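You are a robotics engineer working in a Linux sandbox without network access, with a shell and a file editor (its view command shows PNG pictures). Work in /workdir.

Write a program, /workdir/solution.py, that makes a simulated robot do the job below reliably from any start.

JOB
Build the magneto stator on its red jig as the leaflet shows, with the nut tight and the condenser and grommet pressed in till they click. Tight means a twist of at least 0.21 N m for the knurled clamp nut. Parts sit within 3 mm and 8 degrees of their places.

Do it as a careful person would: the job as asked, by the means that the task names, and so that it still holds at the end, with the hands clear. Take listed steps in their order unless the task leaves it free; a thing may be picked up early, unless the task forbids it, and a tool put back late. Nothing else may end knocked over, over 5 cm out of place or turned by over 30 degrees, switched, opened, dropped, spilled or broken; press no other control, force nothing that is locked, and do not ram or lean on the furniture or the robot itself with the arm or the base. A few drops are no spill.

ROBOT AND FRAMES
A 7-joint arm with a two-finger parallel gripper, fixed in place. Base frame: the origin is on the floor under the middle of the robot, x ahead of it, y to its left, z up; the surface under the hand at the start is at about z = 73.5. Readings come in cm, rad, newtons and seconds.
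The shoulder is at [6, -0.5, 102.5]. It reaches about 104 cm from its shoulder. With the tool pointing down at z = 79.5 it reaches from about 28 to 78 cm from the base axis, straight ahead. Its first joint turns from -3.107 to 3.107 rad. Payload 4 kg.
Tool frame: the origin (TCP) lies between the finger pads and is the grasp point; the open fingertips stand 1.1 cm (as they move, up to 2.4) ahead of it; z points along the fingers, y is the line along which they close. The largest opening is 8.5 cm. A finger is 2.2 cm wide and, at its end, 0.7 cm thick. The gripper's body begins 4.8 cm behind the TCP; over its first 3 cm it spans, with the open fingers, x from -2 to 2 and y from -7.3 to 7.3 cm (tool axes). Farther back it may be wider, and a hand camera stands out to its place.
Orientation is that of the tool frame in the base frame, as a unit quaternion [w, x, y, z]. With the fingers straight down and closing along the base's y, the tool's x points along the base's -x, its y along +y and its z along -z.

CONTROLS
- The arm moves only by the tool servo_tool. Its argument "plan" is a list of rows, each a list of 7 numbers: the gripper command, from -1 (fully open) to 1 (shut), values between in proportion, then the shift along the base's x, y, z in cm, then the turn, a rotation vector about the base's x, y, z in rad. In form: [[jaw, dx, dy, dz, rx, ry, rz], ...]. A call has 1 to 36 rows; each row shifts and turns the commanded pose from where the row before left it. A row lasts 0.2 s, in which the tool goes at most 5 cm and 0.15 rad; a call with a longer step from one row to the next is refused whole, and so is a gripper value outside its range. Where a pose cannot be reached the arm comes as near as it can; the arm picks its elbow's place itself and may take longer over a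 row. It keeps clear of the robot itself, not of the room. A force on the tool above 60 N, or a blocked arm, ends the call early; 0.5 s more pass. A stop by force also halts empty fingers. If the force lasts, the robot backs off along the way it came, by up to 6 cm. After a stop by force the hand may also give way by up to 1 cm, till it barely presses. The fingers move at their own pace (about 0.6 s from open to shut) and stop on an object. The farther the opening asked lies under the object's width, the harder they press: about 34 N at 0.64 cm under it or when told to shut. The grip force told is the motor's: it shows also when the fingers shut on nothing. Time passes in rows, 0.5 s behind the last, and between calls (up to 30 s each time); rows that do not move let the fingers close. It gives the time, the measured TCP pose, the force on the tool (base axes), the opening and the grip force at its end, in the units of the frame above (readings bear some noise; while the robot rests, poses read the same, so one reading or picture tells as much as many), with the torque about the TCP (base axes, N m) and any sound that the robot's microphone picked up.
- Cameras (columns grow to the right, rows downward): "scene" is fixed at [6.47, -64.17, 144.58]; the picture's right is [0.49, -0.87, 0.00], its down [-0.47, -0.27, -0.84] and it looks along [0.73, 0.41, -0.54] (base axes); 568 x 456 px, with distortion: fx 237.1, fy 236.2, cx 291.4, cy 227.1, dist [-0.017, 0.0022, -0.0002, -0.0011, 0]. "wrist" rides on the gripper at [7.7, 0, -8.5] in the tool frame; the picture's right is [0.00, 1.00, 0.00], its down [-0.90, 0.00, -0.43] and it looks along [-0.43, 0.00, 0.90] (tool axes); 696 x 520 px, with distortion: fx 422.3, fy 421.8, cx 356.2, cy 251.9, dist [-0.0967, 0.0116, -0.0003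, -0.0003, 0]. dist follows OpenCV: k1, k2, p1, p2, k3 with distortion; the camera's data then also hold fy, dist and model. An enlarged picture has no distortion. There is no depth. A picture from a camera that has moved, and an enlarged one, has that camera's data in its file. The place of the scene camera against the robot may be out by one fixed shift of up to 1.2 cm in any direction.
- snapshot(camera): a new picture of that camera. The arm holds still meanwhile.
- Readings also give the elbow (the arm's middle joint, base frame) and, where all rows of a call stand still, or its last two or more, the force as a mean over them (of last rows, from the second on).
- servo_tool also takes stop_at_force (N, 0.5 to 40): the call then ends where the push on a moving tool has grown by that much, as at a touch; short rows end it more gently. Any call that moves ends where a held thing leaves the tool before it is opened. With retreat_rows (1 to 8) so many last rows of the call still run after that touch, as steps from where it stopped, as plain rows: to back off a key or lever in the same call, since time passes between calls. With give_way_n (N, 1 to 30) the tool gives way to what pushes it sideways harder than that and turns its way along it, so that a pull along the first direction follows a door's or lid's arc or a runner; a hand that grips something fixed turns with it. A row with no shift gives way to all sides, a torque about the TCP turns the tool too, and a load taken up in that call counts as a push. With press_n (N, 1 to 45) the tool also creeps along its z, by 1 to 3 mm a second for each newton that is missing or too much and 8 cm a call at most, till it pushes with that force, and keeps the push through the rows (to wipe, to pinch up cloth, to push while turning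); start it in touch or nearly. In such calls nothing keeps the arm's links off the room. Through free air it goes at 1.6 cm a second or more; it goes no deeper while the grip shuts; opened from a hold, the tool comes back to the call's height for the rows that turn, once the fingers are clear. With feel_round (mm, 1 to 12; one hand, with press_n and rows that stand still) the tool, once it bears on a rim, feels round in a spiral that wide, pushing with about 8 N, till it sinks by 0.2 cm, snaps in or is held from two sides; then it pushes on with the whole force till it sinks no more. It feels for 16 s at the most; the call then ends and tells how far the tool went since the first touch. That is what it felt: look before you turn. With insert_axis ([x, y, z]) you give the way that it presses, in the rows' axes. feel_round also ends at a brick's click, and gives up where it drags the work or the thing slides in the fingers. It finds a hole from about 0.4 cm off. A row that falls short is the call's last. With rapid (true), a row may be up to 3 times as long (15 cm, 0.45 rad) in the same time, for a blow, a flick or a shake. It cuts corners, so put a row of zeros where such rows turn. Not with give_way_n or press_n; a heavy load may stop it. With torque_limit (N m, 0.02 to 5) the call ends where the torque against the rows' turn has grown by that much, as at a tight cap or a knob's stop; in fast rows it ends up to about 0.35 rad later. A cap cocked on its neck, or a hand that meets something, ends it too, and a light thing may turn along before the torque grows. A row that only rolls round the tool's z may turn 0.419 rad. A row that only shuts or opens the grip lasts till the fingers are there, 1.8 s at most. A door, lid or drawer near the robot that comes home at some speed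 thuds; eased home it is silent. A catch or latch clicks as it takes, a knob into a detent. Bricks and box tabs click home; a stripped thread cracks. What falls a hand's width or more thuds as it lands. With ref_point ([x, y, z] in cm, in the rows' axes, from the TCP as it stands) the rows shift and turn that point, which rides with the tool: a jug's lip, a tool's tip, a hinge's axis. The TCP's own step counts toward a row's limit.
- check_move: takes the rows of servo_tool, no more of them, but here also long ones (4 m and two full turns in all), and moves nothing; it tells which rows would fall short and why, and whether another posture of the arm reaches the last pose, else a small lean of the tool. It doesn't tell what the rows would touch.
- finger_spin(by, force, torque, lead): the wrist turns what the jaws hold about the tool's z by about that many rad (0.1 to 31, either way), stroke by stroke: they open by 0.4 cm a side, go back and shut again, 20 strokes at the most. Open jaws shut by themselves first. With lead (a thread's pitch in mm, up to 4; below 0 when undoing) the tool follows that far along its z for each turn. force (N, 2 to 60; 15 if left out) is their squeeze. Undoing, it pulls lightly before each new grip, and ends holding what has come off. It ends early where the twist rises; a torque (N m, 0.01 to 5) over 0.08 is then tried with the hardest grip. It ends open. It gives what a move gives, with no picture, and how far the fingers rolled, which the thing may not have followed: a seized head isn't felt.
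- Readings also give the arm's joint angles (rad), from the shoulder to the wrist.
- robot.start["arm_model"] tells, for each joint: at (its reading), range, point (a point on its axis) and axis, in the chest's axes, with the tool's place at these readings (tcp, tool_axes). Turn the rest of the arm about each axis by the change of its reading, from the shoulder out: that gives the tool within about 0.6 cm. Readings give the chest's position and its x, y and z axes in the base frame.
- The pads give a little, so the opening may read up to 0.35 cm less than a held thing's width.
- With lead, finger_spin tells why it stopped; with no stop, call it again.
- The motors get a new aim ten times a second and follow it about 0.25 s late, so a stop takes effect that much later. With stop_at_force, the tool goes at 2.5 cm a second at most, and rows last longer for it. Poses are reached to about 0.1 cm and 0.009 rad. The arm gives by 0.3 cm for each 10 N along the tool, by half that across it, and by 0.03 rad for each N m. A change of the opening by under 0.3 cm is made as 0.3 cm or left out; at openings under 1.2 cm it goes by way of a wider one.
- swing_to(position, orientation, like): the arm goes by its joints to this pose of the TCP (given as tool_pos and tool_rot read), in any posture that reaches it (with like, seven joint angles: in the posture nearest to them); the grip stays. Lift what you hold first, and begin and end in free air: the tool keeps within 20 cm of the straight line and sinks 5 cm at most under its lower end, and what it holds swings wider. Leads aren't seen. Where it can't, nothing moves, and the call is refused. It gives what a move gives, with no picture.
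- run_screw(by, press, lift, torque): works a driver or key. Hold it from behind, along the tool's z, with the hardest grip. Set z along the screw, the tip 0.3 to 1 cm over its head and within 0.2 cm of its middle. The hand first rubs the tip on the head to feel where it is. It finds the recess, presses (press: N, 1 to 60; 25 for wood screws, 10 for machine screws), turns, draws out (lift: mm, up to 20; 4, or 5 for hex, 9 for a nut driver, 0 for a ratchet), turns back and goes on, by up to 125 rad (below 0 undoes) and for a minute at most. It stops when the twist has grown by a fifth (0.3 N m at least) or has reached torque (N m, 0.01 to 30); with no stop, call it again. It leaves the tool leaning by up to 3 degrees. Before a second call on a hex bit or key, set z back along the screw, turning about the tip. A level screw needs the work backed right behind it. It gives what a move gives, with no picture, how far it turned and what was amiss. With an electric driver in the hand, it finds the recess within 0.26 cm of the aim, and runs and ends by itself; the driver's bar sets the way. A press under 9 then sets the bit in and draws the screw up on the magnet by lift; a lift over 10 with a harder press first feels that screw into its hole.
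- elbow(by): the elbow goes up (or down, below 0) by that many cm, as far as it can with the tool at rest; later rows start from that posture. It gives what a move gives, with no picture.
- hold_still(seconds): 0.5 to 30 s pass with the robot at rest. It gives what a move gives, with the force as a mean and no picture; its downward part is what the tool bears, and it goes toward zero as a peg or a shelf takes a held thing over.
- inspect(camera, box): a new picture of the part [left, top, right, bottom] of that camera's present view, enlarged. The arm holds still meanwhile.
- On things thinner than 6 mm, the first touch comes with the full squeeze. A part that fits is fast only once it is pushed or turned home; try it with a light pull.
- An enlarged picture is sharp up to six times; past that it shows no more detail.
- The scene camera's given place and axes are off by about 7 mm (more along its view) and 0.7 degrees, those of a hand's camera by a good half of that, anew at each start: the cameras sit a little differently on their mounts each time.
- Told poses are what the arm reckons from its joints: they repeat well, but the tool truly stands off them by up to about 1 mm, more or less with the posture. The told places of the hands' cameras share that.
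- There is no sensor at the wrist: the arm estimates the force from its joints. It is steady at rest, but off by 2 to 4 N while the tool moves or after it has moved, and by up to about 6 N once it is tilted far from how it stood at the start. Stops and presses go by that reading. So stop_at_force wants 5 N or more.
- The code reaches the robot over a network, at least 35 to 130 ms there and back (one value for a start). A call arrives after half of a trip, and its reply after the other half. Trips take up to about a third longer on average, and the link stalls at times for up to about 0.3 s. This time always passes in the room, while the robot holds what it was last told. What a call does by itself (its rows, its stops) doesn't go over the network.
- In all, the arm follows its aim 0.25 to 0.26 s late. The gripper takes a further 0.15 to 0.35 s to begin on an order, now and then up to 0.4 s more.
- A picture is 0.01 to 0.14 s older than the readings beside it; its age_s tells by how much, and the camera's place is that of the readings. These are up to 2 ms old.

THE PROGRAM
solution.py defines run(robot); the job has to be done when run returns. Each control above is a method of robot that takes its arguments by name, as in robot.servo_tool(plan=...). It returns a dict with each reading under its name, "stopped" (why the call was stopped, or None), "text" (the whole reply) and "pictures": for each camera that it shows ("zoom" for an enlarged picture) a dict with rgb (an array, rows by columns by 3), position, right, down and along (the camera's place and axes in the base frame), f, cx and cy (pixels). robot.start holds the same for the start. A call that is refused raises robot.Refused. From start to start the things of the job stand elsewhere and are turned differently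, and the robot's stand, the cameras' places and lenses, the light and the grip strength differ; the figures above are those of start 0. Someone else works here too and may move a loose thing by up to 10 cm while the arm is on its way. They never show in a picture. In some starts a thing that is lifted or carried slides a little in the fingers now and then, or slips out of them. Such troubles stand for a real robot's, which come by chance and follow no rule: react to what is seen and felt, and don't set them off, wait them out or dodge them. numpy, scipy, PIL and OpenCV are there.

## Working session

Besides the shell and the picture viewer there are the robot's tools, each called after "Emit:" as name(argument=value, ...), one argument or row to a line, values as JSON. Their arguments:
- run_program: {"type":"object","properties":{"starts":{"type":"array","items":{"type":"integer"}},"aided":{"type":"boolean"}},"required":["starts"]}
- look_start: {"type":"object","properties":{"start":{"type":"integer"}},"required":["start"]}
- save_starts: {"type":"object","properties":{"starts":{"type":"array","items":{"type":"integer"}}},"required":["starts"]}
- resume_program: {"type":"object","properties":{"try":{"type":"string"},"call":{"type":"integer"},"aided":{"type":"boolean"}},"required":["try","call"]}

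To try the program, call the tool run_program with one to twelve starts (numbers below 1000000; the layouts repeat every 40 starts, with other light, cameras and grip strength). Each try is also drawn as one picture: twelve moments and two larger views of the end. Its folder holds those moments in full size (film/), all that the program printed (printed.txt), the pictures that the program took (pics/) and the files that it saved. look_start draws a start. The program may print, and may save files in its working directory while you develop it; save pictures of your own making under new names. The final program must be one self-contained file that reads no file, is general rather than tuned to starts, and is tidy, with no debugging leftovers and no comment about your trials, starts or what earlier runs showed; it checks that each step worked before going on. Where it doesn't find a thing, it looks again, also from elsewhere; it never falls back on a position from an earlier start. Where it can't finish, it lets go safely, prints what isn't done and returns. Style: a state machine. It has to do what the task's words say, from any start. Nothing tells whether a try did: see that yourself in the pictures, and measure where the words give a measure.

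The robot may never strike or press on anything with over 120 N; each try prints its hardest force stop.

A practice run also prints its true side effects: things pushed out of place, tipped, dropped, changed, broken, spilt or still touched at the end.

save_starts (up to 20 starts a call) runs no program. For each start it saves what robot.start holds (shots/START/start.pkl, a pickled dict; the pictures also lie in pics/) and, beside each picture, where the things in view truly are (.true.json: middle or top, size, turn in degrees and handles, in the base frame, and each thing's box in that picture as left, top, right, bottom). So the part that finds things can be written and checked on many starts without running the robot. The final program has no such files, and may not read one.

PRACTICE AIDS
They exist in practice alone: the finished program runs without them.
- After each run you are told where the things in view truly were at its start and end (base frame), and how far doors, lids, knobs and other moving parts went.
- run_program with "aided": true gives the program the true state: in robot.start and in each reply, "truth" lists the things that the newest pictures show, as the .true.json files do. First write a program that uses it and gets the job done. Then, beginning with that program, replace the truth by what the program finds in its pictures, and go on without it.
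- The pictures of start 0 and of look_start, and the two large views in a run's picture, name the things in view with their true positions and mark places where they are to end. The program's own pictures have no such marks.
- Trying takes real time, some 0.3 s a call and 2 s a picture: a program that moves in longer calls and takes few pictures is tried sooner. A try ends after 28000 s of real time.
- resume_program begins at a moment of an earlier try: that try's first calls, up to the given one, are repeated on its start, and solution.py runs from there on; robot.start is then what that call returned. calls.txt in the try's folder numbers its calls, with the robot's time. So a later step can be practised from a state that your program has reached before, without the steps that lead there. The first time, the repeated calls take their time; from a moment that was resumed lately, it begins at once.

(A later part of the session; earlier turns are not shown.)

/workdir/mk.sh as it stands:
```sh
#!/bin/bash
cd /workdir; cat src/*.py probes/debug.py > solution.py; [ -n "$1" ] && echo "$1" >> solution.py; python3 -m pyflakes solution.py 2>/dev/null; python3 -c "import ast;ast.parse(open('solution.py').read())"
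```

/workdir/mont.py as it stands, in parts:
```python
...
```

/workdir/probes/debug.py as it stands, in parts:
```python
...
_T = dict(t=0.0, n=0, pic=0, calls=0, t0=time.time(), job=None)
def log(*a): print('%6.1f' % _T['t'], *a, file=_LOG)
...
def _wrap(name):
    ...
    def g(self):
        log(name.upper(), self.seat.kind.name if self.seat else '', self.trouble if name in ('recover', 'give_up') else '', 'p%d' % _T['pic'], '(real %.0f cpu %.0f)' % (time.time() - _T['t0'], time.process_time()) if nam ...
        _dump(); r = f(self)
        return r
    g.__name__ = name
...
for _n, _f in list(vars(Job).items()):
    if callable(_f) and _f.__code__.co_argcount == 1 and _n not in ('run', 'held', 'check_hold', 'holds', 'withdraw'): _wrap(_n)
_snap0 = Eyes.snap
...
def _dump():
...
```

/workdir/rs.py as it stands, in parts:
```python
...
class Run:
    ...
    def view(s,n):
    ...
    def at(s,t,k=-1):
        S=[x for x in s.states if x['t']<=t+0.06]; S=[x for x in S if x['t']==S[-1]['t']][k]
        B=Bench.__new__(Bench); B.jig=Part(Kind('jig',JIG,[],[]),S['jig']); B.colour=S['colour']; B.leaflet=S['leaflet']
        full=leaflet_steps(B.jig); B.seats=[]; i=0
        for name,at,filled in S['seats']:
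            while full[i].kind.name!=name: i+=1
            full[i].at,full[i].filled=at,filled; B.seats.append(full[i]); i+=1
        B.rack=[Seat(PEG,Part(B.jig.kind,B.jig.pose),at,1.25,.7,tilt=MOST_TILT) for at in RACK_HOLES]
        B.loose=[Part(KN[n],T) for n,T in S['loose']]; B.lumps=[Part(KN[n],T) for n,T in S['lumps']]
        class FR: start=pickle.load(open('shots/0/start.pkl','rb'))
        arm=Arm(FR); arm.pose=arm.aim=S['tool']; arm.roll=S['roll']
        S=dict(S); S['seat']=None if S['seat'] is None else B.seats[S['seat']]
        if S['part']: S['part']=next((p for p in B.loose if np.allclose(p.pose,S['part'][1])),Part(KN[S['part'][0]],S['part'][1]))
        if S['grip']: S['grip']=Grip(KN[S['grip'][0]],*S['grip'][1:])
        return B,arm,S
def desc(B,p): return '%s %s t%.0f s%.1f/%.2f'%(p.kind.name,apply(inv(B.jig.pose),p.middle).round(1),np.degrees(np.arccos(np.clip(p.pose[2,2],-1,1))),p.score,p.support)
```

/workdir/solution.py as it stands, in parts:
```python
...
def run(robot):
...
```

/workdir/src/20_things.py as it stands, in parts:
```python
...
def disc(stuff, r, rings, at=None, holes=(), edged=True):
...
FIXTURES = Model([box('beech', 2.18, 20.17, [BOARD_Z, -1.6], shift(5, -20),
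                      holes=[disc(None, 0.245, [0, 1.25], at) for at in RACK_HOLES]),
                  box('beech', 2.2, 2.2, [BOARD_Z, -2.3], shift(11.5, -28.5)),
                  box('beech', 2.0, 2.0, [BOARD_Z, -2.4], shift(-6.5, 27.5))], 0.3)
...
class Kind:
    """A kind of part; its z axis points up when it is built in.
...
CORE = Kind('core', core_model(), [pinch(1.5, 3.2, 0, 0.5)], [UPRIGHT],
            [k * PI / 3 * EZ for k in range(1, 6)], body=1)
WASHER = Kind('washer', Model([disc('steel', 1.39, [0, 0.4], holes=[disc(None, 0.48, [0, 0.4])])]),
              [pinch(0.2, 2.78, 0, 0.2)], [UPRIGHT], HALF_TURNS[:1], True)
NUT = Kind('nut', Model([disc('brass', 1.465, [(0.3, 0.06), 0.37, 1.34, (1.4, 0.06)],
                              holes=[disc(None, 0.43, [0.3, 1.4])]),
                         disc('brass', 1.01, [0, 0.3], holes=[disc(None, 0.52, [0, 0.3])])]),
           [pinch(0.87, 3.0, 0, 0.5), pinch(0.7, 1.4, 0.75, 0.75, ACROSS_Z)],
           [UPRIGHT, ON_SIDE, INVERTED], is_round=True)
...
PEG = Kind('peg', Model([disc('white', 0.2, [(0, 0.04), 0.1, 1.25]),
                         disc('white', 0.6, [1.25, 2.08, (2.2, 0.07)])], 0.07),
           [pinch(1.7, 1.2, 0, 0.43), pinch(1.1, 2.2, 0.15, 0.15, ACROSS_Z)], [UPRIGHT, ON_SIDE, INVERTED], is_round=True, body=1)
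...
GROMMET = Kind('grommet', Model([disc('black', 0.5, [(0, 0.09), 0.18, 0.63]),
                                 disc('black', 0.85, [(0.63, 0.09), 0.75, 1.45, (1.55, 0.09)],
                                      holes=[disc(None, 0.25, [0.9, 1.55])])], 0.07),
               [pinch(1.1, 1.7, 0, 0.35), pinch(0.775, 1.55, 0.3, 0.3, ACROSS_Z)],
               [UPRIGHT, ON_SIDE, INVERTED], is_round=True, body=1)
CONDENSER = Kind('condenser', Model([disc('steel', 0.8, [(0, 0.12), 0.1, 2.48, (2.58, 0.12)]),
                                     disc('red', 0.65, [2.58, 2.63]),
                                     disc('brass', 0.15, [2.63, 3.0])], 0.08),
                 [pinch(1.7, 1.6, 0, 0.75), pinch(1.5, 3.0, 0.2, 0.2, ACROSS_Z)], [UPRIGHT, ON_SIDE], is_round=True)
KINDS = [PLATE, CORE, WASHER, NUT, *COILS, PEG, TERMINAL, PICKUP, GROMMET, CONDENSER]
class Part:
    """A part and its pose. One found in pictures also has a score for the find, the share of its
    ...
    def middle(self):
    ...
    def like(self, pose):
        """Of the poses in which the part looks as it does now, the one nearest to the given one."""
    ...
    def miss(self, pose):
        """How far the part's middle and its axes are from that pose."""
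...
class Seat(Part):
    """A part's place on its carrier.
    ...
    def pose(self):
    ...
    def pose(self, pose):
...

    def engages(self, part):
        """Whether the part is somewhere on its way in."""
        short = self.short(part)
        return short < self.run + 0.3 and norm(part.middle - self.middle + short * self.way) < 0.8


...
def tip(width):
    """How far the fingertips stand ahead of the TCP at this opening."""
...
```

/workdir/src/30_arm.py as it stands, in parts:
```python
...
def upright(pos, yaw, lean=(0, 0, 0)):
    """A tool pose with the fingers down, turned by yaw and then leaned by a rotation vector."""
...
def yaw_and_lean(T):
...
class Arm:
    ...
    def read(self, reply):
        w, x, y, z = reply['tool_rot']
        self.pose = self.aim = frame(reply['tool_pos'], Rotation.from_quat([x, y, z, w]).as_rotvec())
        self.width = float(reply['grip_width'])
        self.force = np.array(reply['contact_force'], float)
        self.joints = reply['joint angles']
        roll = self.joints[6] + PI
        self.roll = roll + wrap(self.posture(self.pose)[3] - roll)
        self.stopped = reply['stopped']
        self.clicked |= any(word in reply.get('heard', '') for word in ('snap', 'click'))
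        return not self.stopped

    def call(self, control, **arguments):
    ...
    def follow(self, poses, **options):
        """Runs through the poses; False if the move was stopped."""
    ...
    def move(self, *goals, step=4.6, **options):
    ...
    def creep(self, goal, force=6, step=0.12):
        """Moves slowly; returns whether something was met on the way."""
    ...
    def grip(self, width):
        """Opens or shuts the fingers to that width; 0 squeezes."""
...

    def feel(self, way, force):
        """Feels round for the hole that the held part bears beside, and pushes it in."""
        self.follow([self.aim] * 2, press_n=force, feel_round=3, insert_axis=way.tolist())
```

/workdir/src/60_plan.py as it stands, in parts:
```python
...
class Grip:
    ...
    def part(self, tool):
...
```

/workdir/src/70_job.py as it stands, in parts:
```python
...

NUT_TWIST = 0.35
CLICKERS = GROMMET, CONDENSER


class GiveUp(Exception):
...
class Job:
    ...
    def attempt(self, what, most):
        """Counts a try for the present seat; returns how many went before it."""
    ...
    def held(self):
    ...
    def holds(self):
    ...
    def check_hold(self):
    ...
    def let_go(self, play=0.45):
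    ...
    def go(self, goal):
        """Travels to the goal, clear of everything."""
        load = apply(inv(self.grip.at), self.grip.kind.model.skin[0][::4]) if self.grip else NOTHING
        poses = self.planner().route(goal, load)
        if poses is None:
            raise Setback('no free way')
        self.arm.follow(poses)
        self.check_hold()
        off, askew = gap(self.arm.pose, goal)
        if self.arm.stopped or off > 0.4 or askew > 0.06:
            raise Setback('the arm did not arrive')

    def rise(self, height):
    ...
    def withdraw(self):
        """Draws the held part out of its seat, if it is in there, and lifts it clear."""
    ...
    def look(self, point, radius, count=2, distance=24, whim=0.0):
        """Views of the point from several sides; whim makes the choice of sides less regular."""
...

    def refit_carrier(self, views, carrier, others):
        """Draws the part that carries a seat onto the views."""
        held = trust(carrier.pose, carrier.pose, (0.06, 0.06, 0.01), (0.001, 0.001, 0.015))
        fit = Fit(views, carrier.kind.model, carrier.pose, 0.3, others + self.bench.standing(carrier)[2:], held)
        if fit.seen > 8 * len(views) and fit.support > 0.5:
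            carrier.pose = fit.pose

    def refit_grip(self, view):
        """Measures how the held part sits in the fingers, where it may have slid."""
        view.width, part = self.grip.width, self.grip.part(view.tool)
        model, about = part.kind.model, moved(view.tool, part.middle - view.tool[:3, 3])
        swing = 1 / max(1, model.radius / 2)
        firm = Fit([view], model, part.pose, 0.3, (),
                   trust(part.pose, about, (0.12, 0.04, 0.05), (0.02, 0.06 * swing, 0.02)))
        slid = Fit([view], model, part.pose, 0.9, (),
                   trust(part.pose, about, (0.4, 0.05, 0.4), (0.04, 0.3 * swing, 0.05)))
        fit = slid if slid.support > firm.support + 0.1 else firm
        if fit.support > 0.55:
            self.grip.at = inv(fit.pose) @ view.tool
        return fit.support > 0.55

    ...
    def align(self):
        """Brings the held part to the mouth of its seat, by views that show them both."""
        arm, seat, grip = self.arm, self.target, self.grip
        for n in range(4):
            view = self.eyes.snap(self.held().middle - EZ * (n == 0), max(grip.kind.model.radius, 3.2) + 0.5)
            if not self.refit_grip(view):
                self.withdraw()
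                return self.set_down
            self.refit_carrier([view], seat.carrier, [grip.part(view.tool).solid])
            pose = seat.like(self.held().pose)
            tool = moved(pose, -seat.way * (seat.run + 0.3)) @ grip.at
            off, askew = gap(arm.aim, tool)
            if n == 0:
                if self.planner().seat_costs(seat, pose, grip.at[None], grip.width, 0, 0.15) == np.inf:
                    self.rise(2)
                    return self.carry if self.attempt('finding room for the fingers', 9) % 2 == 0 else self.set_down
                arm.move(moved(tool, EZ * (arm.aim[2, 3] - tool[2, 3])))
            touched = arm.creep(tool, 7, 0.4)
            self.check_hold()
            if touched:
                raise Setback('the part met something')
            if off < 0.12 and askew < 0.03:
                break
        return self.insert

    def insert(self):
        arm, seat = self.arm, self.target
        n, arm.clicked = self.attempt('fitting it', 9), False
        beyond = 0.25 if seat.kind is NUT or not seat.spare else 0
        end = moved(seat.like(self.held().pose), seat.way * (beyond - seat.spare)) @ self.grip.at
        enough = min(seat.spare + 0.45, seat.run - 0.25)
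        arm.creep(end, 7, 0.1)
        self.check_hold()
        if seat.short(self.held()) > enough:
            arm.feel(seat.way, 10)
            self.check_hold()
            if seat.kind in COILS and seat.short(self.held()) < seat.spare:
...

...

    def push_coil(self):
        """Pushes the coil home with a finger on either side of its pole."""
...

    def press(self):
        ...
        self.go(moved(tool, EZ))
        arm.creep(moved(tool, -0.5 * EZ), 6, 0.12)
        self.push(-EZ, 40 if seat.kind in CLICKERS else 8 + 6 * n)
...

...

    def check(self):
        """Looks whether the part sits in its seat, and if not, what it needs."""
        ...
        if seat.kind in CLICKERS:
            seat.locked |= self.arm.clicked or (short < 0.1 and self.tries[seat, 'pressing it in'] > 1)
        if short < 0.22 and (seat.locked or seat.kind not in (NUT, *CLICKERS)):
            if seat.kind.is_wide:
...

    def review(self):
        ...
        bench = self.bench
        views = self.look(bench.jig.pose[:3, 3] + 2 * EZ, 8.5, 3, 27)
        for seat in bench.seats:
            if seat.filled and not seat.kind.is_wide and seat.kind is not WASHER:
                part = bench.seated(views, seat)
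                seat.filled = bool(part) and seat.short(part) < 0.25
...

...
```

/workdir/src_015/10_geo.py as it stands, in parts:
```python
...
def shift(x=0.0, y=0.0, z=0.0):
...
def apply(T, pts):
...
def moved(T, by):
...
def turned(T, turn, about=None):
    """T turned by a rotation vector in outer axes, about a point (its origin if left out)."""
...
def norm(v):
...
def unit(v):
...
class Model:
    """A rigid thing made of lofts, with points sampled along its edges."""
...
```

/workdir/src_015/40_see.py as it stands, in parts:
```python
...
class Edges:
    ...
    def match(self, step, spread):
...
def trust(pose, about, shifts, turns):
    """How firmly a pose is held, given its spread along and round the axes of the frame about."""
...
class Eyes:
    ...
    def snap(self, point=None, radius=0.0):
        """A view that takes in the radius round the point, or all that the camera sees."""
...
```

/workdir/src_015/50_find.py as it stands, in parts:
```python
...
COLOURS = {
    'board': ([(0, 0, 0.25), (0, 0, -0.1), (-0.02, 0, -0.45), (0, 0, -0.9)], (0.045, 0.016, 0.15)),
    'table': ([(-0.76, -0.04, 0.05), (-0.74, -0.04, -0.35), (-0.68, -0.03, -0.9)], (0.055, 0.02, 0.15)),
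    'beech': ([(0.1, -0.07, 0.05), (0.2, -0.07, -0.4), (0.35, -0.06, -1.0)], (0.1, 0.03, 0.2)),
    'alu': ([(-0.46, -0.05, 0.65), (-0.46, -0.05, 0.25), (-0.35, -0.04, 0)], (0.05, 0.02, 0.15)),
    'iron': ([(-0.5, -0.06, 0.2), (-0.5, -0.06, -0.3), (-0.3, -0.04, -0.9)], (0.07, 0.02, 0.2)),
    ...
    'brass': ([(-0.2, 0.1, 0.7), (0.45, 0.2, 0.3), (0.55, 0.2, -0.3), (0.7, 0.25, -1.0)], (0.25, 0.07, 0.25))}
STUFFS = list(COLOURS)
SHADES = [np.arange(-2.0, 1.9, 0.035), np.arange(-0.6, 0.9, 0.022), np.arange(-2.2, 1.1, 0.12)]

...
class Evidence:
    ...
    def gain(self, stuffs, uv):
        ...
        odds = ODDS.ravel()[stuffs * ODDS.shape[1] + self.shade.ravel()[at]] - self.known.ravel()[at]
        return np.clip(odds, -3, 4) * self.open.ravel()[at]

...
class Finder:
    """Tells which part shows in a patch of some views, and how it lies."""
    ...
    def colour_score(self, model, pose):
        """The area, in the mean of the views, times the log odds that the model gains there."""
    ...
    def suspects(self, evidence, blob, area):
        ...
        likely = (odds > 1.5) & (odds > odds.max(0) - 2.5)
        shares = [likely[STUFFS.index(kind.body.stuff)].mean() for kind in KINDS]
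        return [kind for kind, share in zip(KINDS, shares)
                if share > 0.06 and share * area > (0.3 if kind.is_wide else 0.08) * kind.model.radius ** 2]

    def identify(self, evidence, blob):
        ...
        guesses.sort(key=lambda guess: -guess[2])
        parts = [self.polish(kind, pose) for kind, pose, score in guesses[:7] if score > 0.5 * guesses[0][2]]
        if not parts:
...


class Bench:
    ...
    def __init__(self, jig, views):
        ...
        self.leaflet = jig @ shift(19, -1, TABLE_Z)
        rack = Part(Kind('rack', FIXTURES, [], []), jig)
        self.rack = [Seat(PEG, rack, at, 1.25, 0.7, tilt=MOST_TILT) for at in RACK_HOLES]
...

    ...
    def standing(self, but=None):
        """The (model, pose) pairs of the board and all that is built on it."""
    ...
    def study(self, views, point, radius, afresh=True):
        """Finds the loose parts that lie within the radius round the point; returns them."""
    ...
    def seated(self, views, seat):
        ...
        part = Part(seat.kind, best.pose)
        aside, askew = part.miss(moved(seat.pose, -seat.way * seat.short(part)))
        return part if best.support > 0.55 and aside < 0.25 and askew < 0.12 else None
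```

View /workdir/v/a.png

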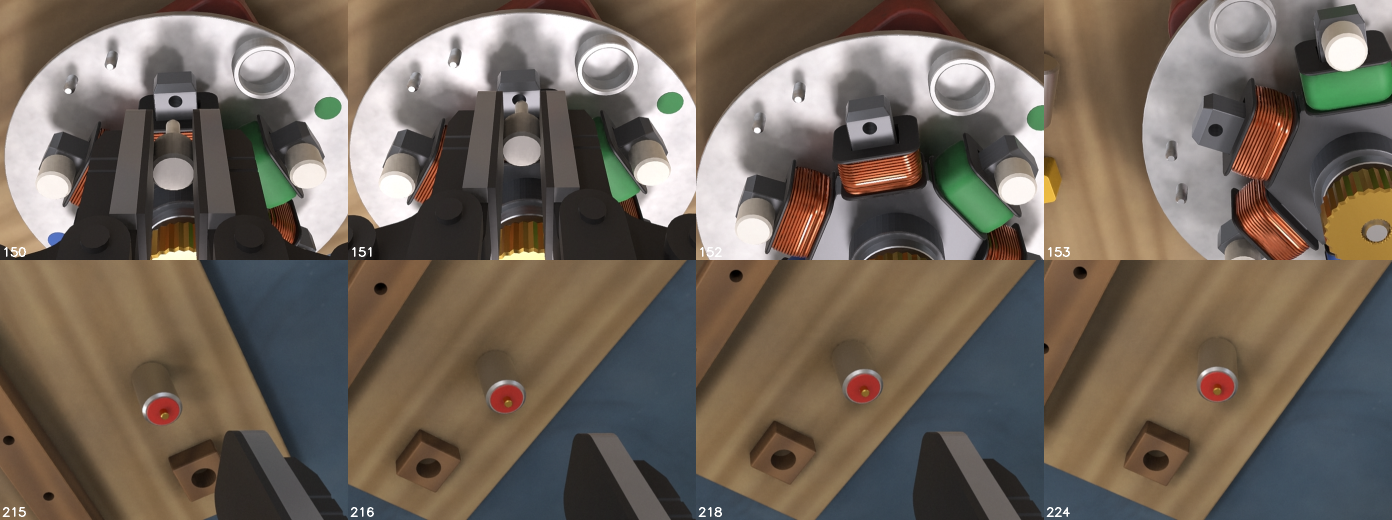

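```bash
cd /workdir && cat > q5.py <<'E'
from rs import *
import dev
R=Run('015_start14')
p0=Finder.polish
def pol(self,kind,pose):
    p=p0(self,kind,pose); print('     ',desc(B,p),'col %.1f'%self.colour_score(kind.model,p.pose)); return p
if len(sys.argv)>1: Finder.polish=pol
for t,ns in ((1397.3,(215,216)),(1406.2,(218,219)),(1415.7,(221,222)),(1402.9,(217,))):
    B,arm,S=R.at(t); pt=apply(B.jig.pose,[12,-22.8,-1.7])
    print(ns,[desc(B,x) for x in B.study([R.view(n) for n in ns],pt,3.7)])
E
python3 q5.py v | head -50
```

```text
      peg [ 12.1 -23.6  -2.2] t25 s-1.5/0.47 col 0.3
      peg [ 12.2 -23.3  -2.2] t8 s-1.8/0.44 col 0.0
      condenser [ 11.9 -23.4  -1.4] t26 s0.4/0.57 col -0.1
      condenser [ 11.9 -23.4  -1.8] t160 s-4.0/0.48 col -2.5
      peg [ 12.6 -23.5  -2.1] t31 s-1.2/0.52 col 0.1
      peg [ 12.2 -23.3  -2.2] t8 s-1.9/0.45 col 0.0
      peg [ 12.1 -23.   -0.8] t148 s-4.0/0.49 col -0.3
(215, 216) []
      peg [ 12.1 -23.6  -2. ] t26 s-1.3/0.49 col 0.3
      peg [ 12.1 -23.3  -2.2] t9 s-2.0/0.44 col 0.1
      washer [ 12.4 -23.1  -1.9] t119 s-5.2/0.26 col -1.1
      peg [ 11.9 -23.   -0.8] t157 s-2.3/0.57 col 0.6
      peg [ 12.4 -23.5  -2. ] t26 s-1.0/0.52 col 0.3
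      peg [ 12.  -23.4  -1.9] t15 s-1.4/0.47 col 0.4
      peg [ 12.1 -23.   -0.8] t155 s-2.2/0.58 col 0.6
(218, 219) []
      peg [ 12.1 -23.6  -2. ] t28 s-1.1/0.51 col 0.3
      peg [ 12.4 -23.2  -1.9] t15 s-1.3/0.48 col 0.4
      condenser [ 12.  -23.1  -1.6] t12 s1.6/0.64 col -0.5
      washer [ 12.5 -23.1  -1.9] t119 s-5.2/0.26 col -1.1
      condenser [ 12.  -22.8  -2. ] t180 s-1.2/0.84 col -3.7
      peg [ 12.5 -23.3  -1.9] t26 s-1.1/0.52 col 0.3
      peg [ 12.2 -23.3  -2.2] t9 s-1.8/0.45 col 0.1
      condenser [ 12.2 -23.1  -1.6] t21 s-0.0/0.57 col -0.4
      condenser [ 12.3 -23.   -2.1] t163 s-3.9/0.55 col -2.5
(221, 222) []
      condenser [ 12.6 -23.2  -1.7] t37 s8.4/0.78 col 3.3
      peg [ 12.8 -23.1  -2.2] t38 s3.8/0.91 col 1.2
      condenser [ 12.8 -23.3  -2. ] t143 s1.4/0.62 col 1.5
      condenser [ 12.3 -23.   -2.3] t92 s-4.9/0.56 col -6.1
      condenser [ 12.3 -23.2  -2.5] t90 s-4.6/0.53 col -5.7
      condenser [ 12.3 -23.   -2.4] t90 s-4.9/0.52 col -5.8
      condenser [ 12.5 -22.9  -2.5] t91 s-6.4/0.41 col -5.6
      condenser [ 12.6 -23.2  -1.7] t37 s7.8/0.76 col 3.2
      peg [ 12.9 -23.1  -2.1] t40 s4.1/0.93 col 1.2
      condenser [ 12.8 -23.3  -2.1] t142 s1.4/0.64 col 1.2
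(217,) ['condenser [ 12.6 -23.2  -1.7] t37 s8.4/0.78']
```

```bash
cd /workdir && python3 - <<'E'
s=open('src/50_find.py').read()
s=s.replace("""STUFFS = list(COLOURS)
""","""COLOURS['chrome'] = COLOURS['steel']
STUFFS = list(COLOURS)
# The most that a wrong colour counts against each stuff: chrome mirrors what lies round it.
DOUBTS = np.float32([0.5 if stuff == 'chrome' else 3 for stuff in STUFFS])
""")
s=s.replace("return np.clip(odds, -3, 4) * self.open.ravel()[at]","return np.clip(odds, -DOUBTS[stuffs], 4) * self.open.ravel()[at]")
s=s.replace("""        shares = [likely[STUFFS.index(kind.body.stuff)].mean() for kind in KINDS]
""","""        likely[STUFFS.index('chrome')] |= likely[STUFFS.index('red')]
        shares = [likely[STUFFS.index(kind.body.stuff)].mean() for kind in KINDS]
""")
s=s.replace("guesses[:7]","guesses[:8]")
open('src/50_find.py','w').write(s)
s=open('src/20_things.py').read()
s=s.replace("Model([disc('steel', 0.8, [(0, 0.12)","Model([disc('chrome', 0.8, [(0, 0.12)")
open('src/20_things.py','w').write(s)
E
python3 q5.py
cat > q6.py <<'E'
"""q6.py run... : replay all locate/search steps; print those whose result differs from the log"""
from rs import *
import re
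for r in sys.argv[1:]:
    R=Run(r); L=open(f'runs/{r}/log.txt').read().split('\n'); cnt=0; t0=time.time()
    for i,l in enumerate(L):
        m=re.match(r'\s*([\d.]+) LOCATE (.*?)\s+p(\d+)',l)
        if m:
            t,n=float(m.group(1)),int(m.group(3)); old=next(x for x in L[i:] if 'study' in x).split('study')[1]
            B,arm,S=R.at(t); p=S['part']; rad=p.kind.model.radius+3
            f=B.study([R.view(n+1),R.view(n+2)],p.middle,rad-1); cnt+=1
            O=[(a.strip(),np.array(b.split(),float),float(c)) for a,b,c in re.findall(r'([a-z ]+) \[([^\]]*)\] t(\d+)',old)]
            def same(x,o):
                tl=np.degrees(np.arccos(np.clip(x.pose[2,2],-1,1)))
                return x.kind.name==o[0] and norm(apply(inv(B.jig.pose),x.middle)-o[1])<0.25 and (abs(tl-o[2])<12 or x.kind in COILS or x.kind is WASHER)
            if len(f)!=len(O) or not all(any(same(x,o) for o in O) for x in f):
                print(r,t,'p%d'%(n+1),'; '.join(desc(B,x) for x in f),' <<',old[:150])
    print(r,cnt,'%.0fs'%(time.time()-t0))
E
python3 q6.py 015_start{2,6,7,9} > /tmp/a.txt & python3 q6.py 015_start{10,12,14} 013_start{0,4,5} > /tmp/b.txt; wait; cat /tmp/a.txt /tmp/b.txt | cut -c1-330
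```

```text
(215, 216) ['condenser [ 11.9 -22.9  -1.7] t0 s12.6/0.93']
(218, 219) ['condenser [ 12.  -22.9  -1.7] t0 s12.0/0.89']
(221, 222) ['condenser [ 12.  -22.8  -1.7] t0 s12.2/0.90']
(217,) ['condenser [ 12.  -22.8  -1.7] t0 s13.2/0.92']
015_start2 27 78s
015_start6 28 64s
015_start7 26 49s
015_start9 23 46s
015_start10 31 79s
015_start12 29 61s
015_start14 1397.3 p215 condenser [ 11.9 -22.9  -1.7] t0 s12.6/0.93  <<  
015_start14 1406.2 p218 condenser [ 12.  -22.9  -1.7] t0 s12.0/0.89  <<  
015_start14 1415.7 p221 condenser [ 12.  -22.8  -1.7] t0 s12.2/0.90  <<  
015_start14 35 69s
013_start0 432.1 p98 grommet [ -8.1 -27.4  -2.4] t59 s12.0/0.88  <<  grommet [ -8.3 -27.5  -2.3] t90 s7/0.51
013_start0 441.1 p100 grommet [ -8.1 -27.3  -2.4] t60 s12.1/0.89  <<  grommet [ -8.1 -27.7  -2.6] t52 s6/0.53
013_start0 14 27s
013_start4 444.9 p98 grommet [-6.1 16.  -2.3] t90 s15.1/0.89  <<  grommet [-5.9 16.  -2.4] t12 s7/0.52
013_start4 451.0 p100 grommet [-6.1 16.  -2.3] t90 s15.2/0.89  <<  grommet [-5.9 16.  -2.4] t10 s7/0.53
013_start4 465.3 p103 grommet [-6.1 16.  -2.3] t90 s16.6/0.95  <<  grommet [-5.7 15.7 -2.4] t49 s8/0.54
013_start4 475.2 p106 grommet [-6.1 16.  -2.3] t90 s16.0/0.92  <<  
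013_start4 487.9 p109 grommet [-6.1 16.  -2.3] t90 s15.9/0.91  <<  
013_start4 18 29s
013_start5 14 21s
```

```bash
cd /workdir && python3 - <<'E'
def sub(f,a,b):
    s=open(f).read(); assert s.count(a)==1,(f,a,s.count(a)); open(f,'w').write(s.replace(a,b))
A,T,F,J='src/30_arm.py','src/20_things.py','src/50_find.py','src/70_job.py'
sub(A,"""        self.clicked |= any(word in reply.get('heard', '') for word in ('snap', 'click'))
""","""        heard = reply.get('heard', '')
        self.clicked = (self.clicked or 'snap' in heard or 'click' in heard) and 'pop' not in heard
""")
sub(A,"""    def feel(self, way, force):
        \"\"\"Feels round for the hole that the held part bears beside, and pushes it in.\"\"\"
        self.follow([self.aim] * 2, press_n=force, feel_round=3, insert_axis=way.tolist())
""","""    def feel(self):
        \"\"\"Feels round for the hole that the held part bears beside, and pushes it down into it.\"\"\"
        self.follow([self.aim] * 2, press_n=10, feel_round=2, insert_axis=[0, 0, -1])

    def bear_down(self, force):
        \"\"\"Keeps up a push straight down. A loaded arm gives outward, so it is aimed a little inward.\"\"\"
        way = unit(0.25 * unit((self.shoulder - self.pose[:3, 3]) * (1, 1, 0)) - EZ)
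        return self.follow([self.aim] * 4, press_n=force, insert_axis=way.tolist())

    def meets_twist(self, torque):
        \"\"\"Whether a short, slow turn to the right meets that much torque.\"\"\"
        self.follow([turned(self.aim, -0.02 * k * EZ) for k in range(1, 19)], torque_limit=torque)
        return 'torque' in str(self.stopped)
""")
sub(T,"""    def engages(self, part):
        \"\"\"Whether the part is somewhere on its way in.\"\"\"
        short = self.short(part)
        return short < self.run + 0.3 and norm(part.middle - self.middle + short * self.way) < 0.8
""","""    def aside(self, part):
        return norm(part.middle - self.middle + self.short(part) * self.way)

    def engages(self, part):
        \"\"\"Whether the part is somewhere on its way in.\"\"\"
        return self.short(part) < self.run + 0.3 and self.aside(part) < 0.8

    def takes(self, part):
        \"\"\"Whether the part is far enough in to be let go.\"\"\"
        return self.short(part) < min(self.spare + 0.45, self.run - 0.25) and self.aside(part) < 0.3
""")
sub(F,"rack = Part(Kind('rack', FIXTURES, [], []), jig)","rack = Seat(Kind('rack', FIXTURES, [], []), self.jig, shift(), 0)")
sub(F,"""        aside, askew = part.miss(moved(seat.pose, -seat.way * seat.short(part)))
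        return part if best.support > 0.55 and aside < 0.25 and askew < 0.12 else None
""","""        fits = seat.aside(part) < 0.25 and part.miss(seat.pose)[1] < 0.12 and seat.short(part) > -0.3
        return part if fits and best.support > 0.55 else None

    def refit(self, views, carrier, others):
        \"\"\"Draws a part that carries seats onto the views. Once clamped, the core takes all along.\"\"\"
        model, pose, others = carrier.kind.model, carrier.pose, others + self.standing(carrier)[2:]
        swing = 0.003 if carrier is self.jig else 0.015
        fit = Fit(views, model, pose, 0.3, others, trust(pose, pose, (0.06, 0.06, 0.01), (0.001, 0.001, swing)))
        if fit.support < 0.85:
            far = Fit(views, model, pose, 0.9, others, trust(pose, pose, (0.3, 0.3, 0.01), (0.001, 0.001, 4 * swing)))
            fit = far if far.support > fit.support + 0.1 else fit
        if fit.seen > 8 * len(views) and fit.support > 0.5:
            if carrier.kind is CORE and any(seat.locked for seat in self.seats):
                self.jig.pose = fit.pose @ inv(carrier.at)
            else:
                carrier.pose = fit.pose
""")
s=open(J).read()
a=s.index("    def refit_carrier("); b=s.index("    def refit_grip(")
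s=s[:a]+s[b:]
s=s.replace("self.refit_carrier(","self.bench.refit(")
a=s.index("    def insert(self):"); b=s.index("    def push_coil(")
s=s[:a]+'''    def enter(self):
        """Slides the held part into its seat, seeking the way in where it catches; False if none is found."""
        arm, seat = self.arm, self.target
        beyond = 0.25 if seat.kind is NUT or not seat.spare else 0
        end = moved(seat.like(self.held().pose), seat.way * (beyond - seat.spare)) @ self.grip.at
        arm.creep(end, 7, 0.1)
        for aside in SIDESTEPS if seat.kind in COILS else ():
            if self.holds() and not seat.takes(self.held()):
                aim = moved(end, seat.pose[:3, 1:3] @ aside)
                arm.move(moved(aim, -seat.way * (seat.run + 0.2 - seat.spare)), step=0.5)
                arm.creep(aim, 7, 0.1)
        if self.holds() and not seat.takes(self.held()) and seat.kind not in COILS:
            arm.feel()
            self.check_hold()
            self.refit_grip(self.eyes.snap(self.held().middle, seat.kind.model.radius + 0.9))
        self.check_hold()
        return seat.takes(self.held())

    def insert(self):
        arm, seat = self.arm, self.target
        n, arm.clicked = self.attempt('fitting it', 9), False
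        if not self.enter() and self.withdraw():
            return self.set_down if n % 3 == 2 else self.carry
        if seat is not self.seat:
            return self.leave
        seat.tried = True
        if seat.kind is NUT:
            return self.tighten
        if seat.kind in CLICKERS:
            self.click_home()
        self.let_go(0.3)
        if seat.kind in COILS:
            arm.move(moved(arm.aim, -seat.way * 2.3), step=1.2)
            return self.push_coil
        self.rise(5)
        seat.locked = seat.kind in CLICKERS and arm.clicked
        return self.check

    def click_home(self):
        """Presses harder and harder till the part clicks, then eases off."""
        for force in (22, 29, 36, 43):
            if not self.arm.bear_down(force) or self.arm.clicked:
                break
        self.arm.bear_down(8)

'''+s[b:]
a=s.index("        arm.creep(moved(tool, -0.5 * EZ), 6, 0.12)"); b=s.index("    def check(self):")
s=s[:a]+'''        arm.clicked = seat.locked
        arm.creep(moved(tool, -0.5 * EZ), 6, 0.12)
        if seat.kind in CLICKERS:
            self.click_home()
        else:
            arm.bear_down(8 + 6 * n)
        self.rise(5)
        seat.locked = seat.kind in CLICKERS and arm.clicked
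        return self.check

    def tighten(self):
        """Spins the nut down, and makes sure that it takes the twist."""
        arm, seat, width = self.arm, self.seat, NUT.pinches[0][1]
        self.attempt('tightening it', 4)
        self.grip, lowest = None, seat.middle[2] - 0.35 + tip(width)
        for n in range(6):
            arm.call('finger_spin', by=31, force=20, torque=NUT_TWIST + 0.05, lead=1.25)
            firm, arm.asked = 'twist' in str(arm.stopped), width + 1.4
            arm.move(upright((*seat.middle[:2], max(lowest, arm.pose[2, 3] - 0.35)), yaw_and_lean(arm.pose)[0]))
            if firm or n > 2:
                arm.grip(0)
                seat.locked = arm.meets_twist(NUT_TWIST)
                arm.grip(width + 1.4)
                if seat.locked:
                    break
        self.rise(5)
        return self.check

'''+s[b:]
s=s.replace("""NUT_TWIST = 0.35
CLICKERS = GROMMET, CONDENSER
""","""NUT_TWIST = 0.3
CLICKERS = GROMMET, CONDENSER
SIDESTEPS = 0.08 * np.array([(0, -1), (1, 0), (-1, 0), (0, 1), (1, -1), (-1, -1), (1, 1), (-1, 1)])
""")
s=s.replace("""            seat.locked |= self.arm.clicked or (short < 0.1 and self.tries[seat, 'pressing it in'] > 1)
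""","""            seat.locked |= short < 0.1 and self.tries[seat, 'pressing it in'] > 1
""")
s=s.replace("""        self.arm.follow(poses)
        self.check_hold()
""","""        if self.arm.follow(poses) and gap(self.arm.pose, goal)[0] > 0.25:
            self.arm.move(goal)
        self.check_hold()
""")
s=s.replace("""        views = self.look(bench.jig.pose[:3, 3] + 2 * EZ, 8.5, 3, 27)
""","""        views = self.look(bench.jig.pose[:3, 3] + 2 * EZ, 8.5, 3, 27)
        for carrier in bench.seats[1::-1]:
            bench.refit(views, carrier, [])
""")
open(J,'w').write(s)
sub('probes/debug.py',"if callable(_f) and _f.__code__.co_argcount == 1 and _n not in ('run', 'held', 'check_hold', 'holds', 'withdraw')","if callable(_f) and _f.__code__.co_argcount == 1 and _n not in ('run', 'held', 'check_hold', 'holds', 'withdraw', 'enter', 'click_home')")
sub('rs.py',"B.rack=[Seat(PEG,Part(B.jig.kind,B.jig.pose),at","B.rack=[Seat(PEG,Seat(Kind('rack',FIXTURES,[],[]),B.jig,shift(),0),at")
E
./mk.sh; cat > q7.py <<'E'
from rs import *
R=Run('015_start6'); B,arm,S=R.at(1321.5)
L=[l for l in open('runs/015_start6/log.txt') if 'REVIEW' in l or ('terminal' in l and ('ALIGN' in l or 'CHECK' in l))]; print(''.join(L))
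for t,ns in [(float(l.split()[0]),int(l.split()[-1][1:])) for l in L]:
    B,arm,S=R.at(t); vs=[R.view(ns+k) for k in range(1,4 if t<1000 else 2 if S['grip'] else 3)]
    P=B.seats[0]; old=P.pose; B.refit(vs,P,[S['grip'].part(vs[0].tool).solid] if S['grip'] else [])
    J0=R.states[0]['jig']; d=inv(J0)@P.pose; print(t,d[:2,3],np.degrees(np.arctan2(d[1,0],d[0,0])))
E
python3 q7.py
```

```text
 880.4 REVIEW peg  p108 
1317.0 ALIGN terminal block  p187 
1342.4 CHECK terminal block  p189 

880.4 [-0.199 -0.378] 2.5931648499609232
1317.0 [-0.084 -0.315] -0.830696295047488
1342.4 [-0.13  -0.346] -1.6049779563822522
```

```bash
cd /workdir && python3 - <<'E'
s=open('probes/debug.py').read()
s=s.replace("        _dump(); r = f(self)\n","        _dump()\n        if _T['t'] > 2500: raise RuntimeError('time cap')\n        r = f(self)\n")
open('probes/debug.py','w').write(s)
E
./mk.sh; rm -rf src_022; cp -r src src_022
```

```text
(no output)
```

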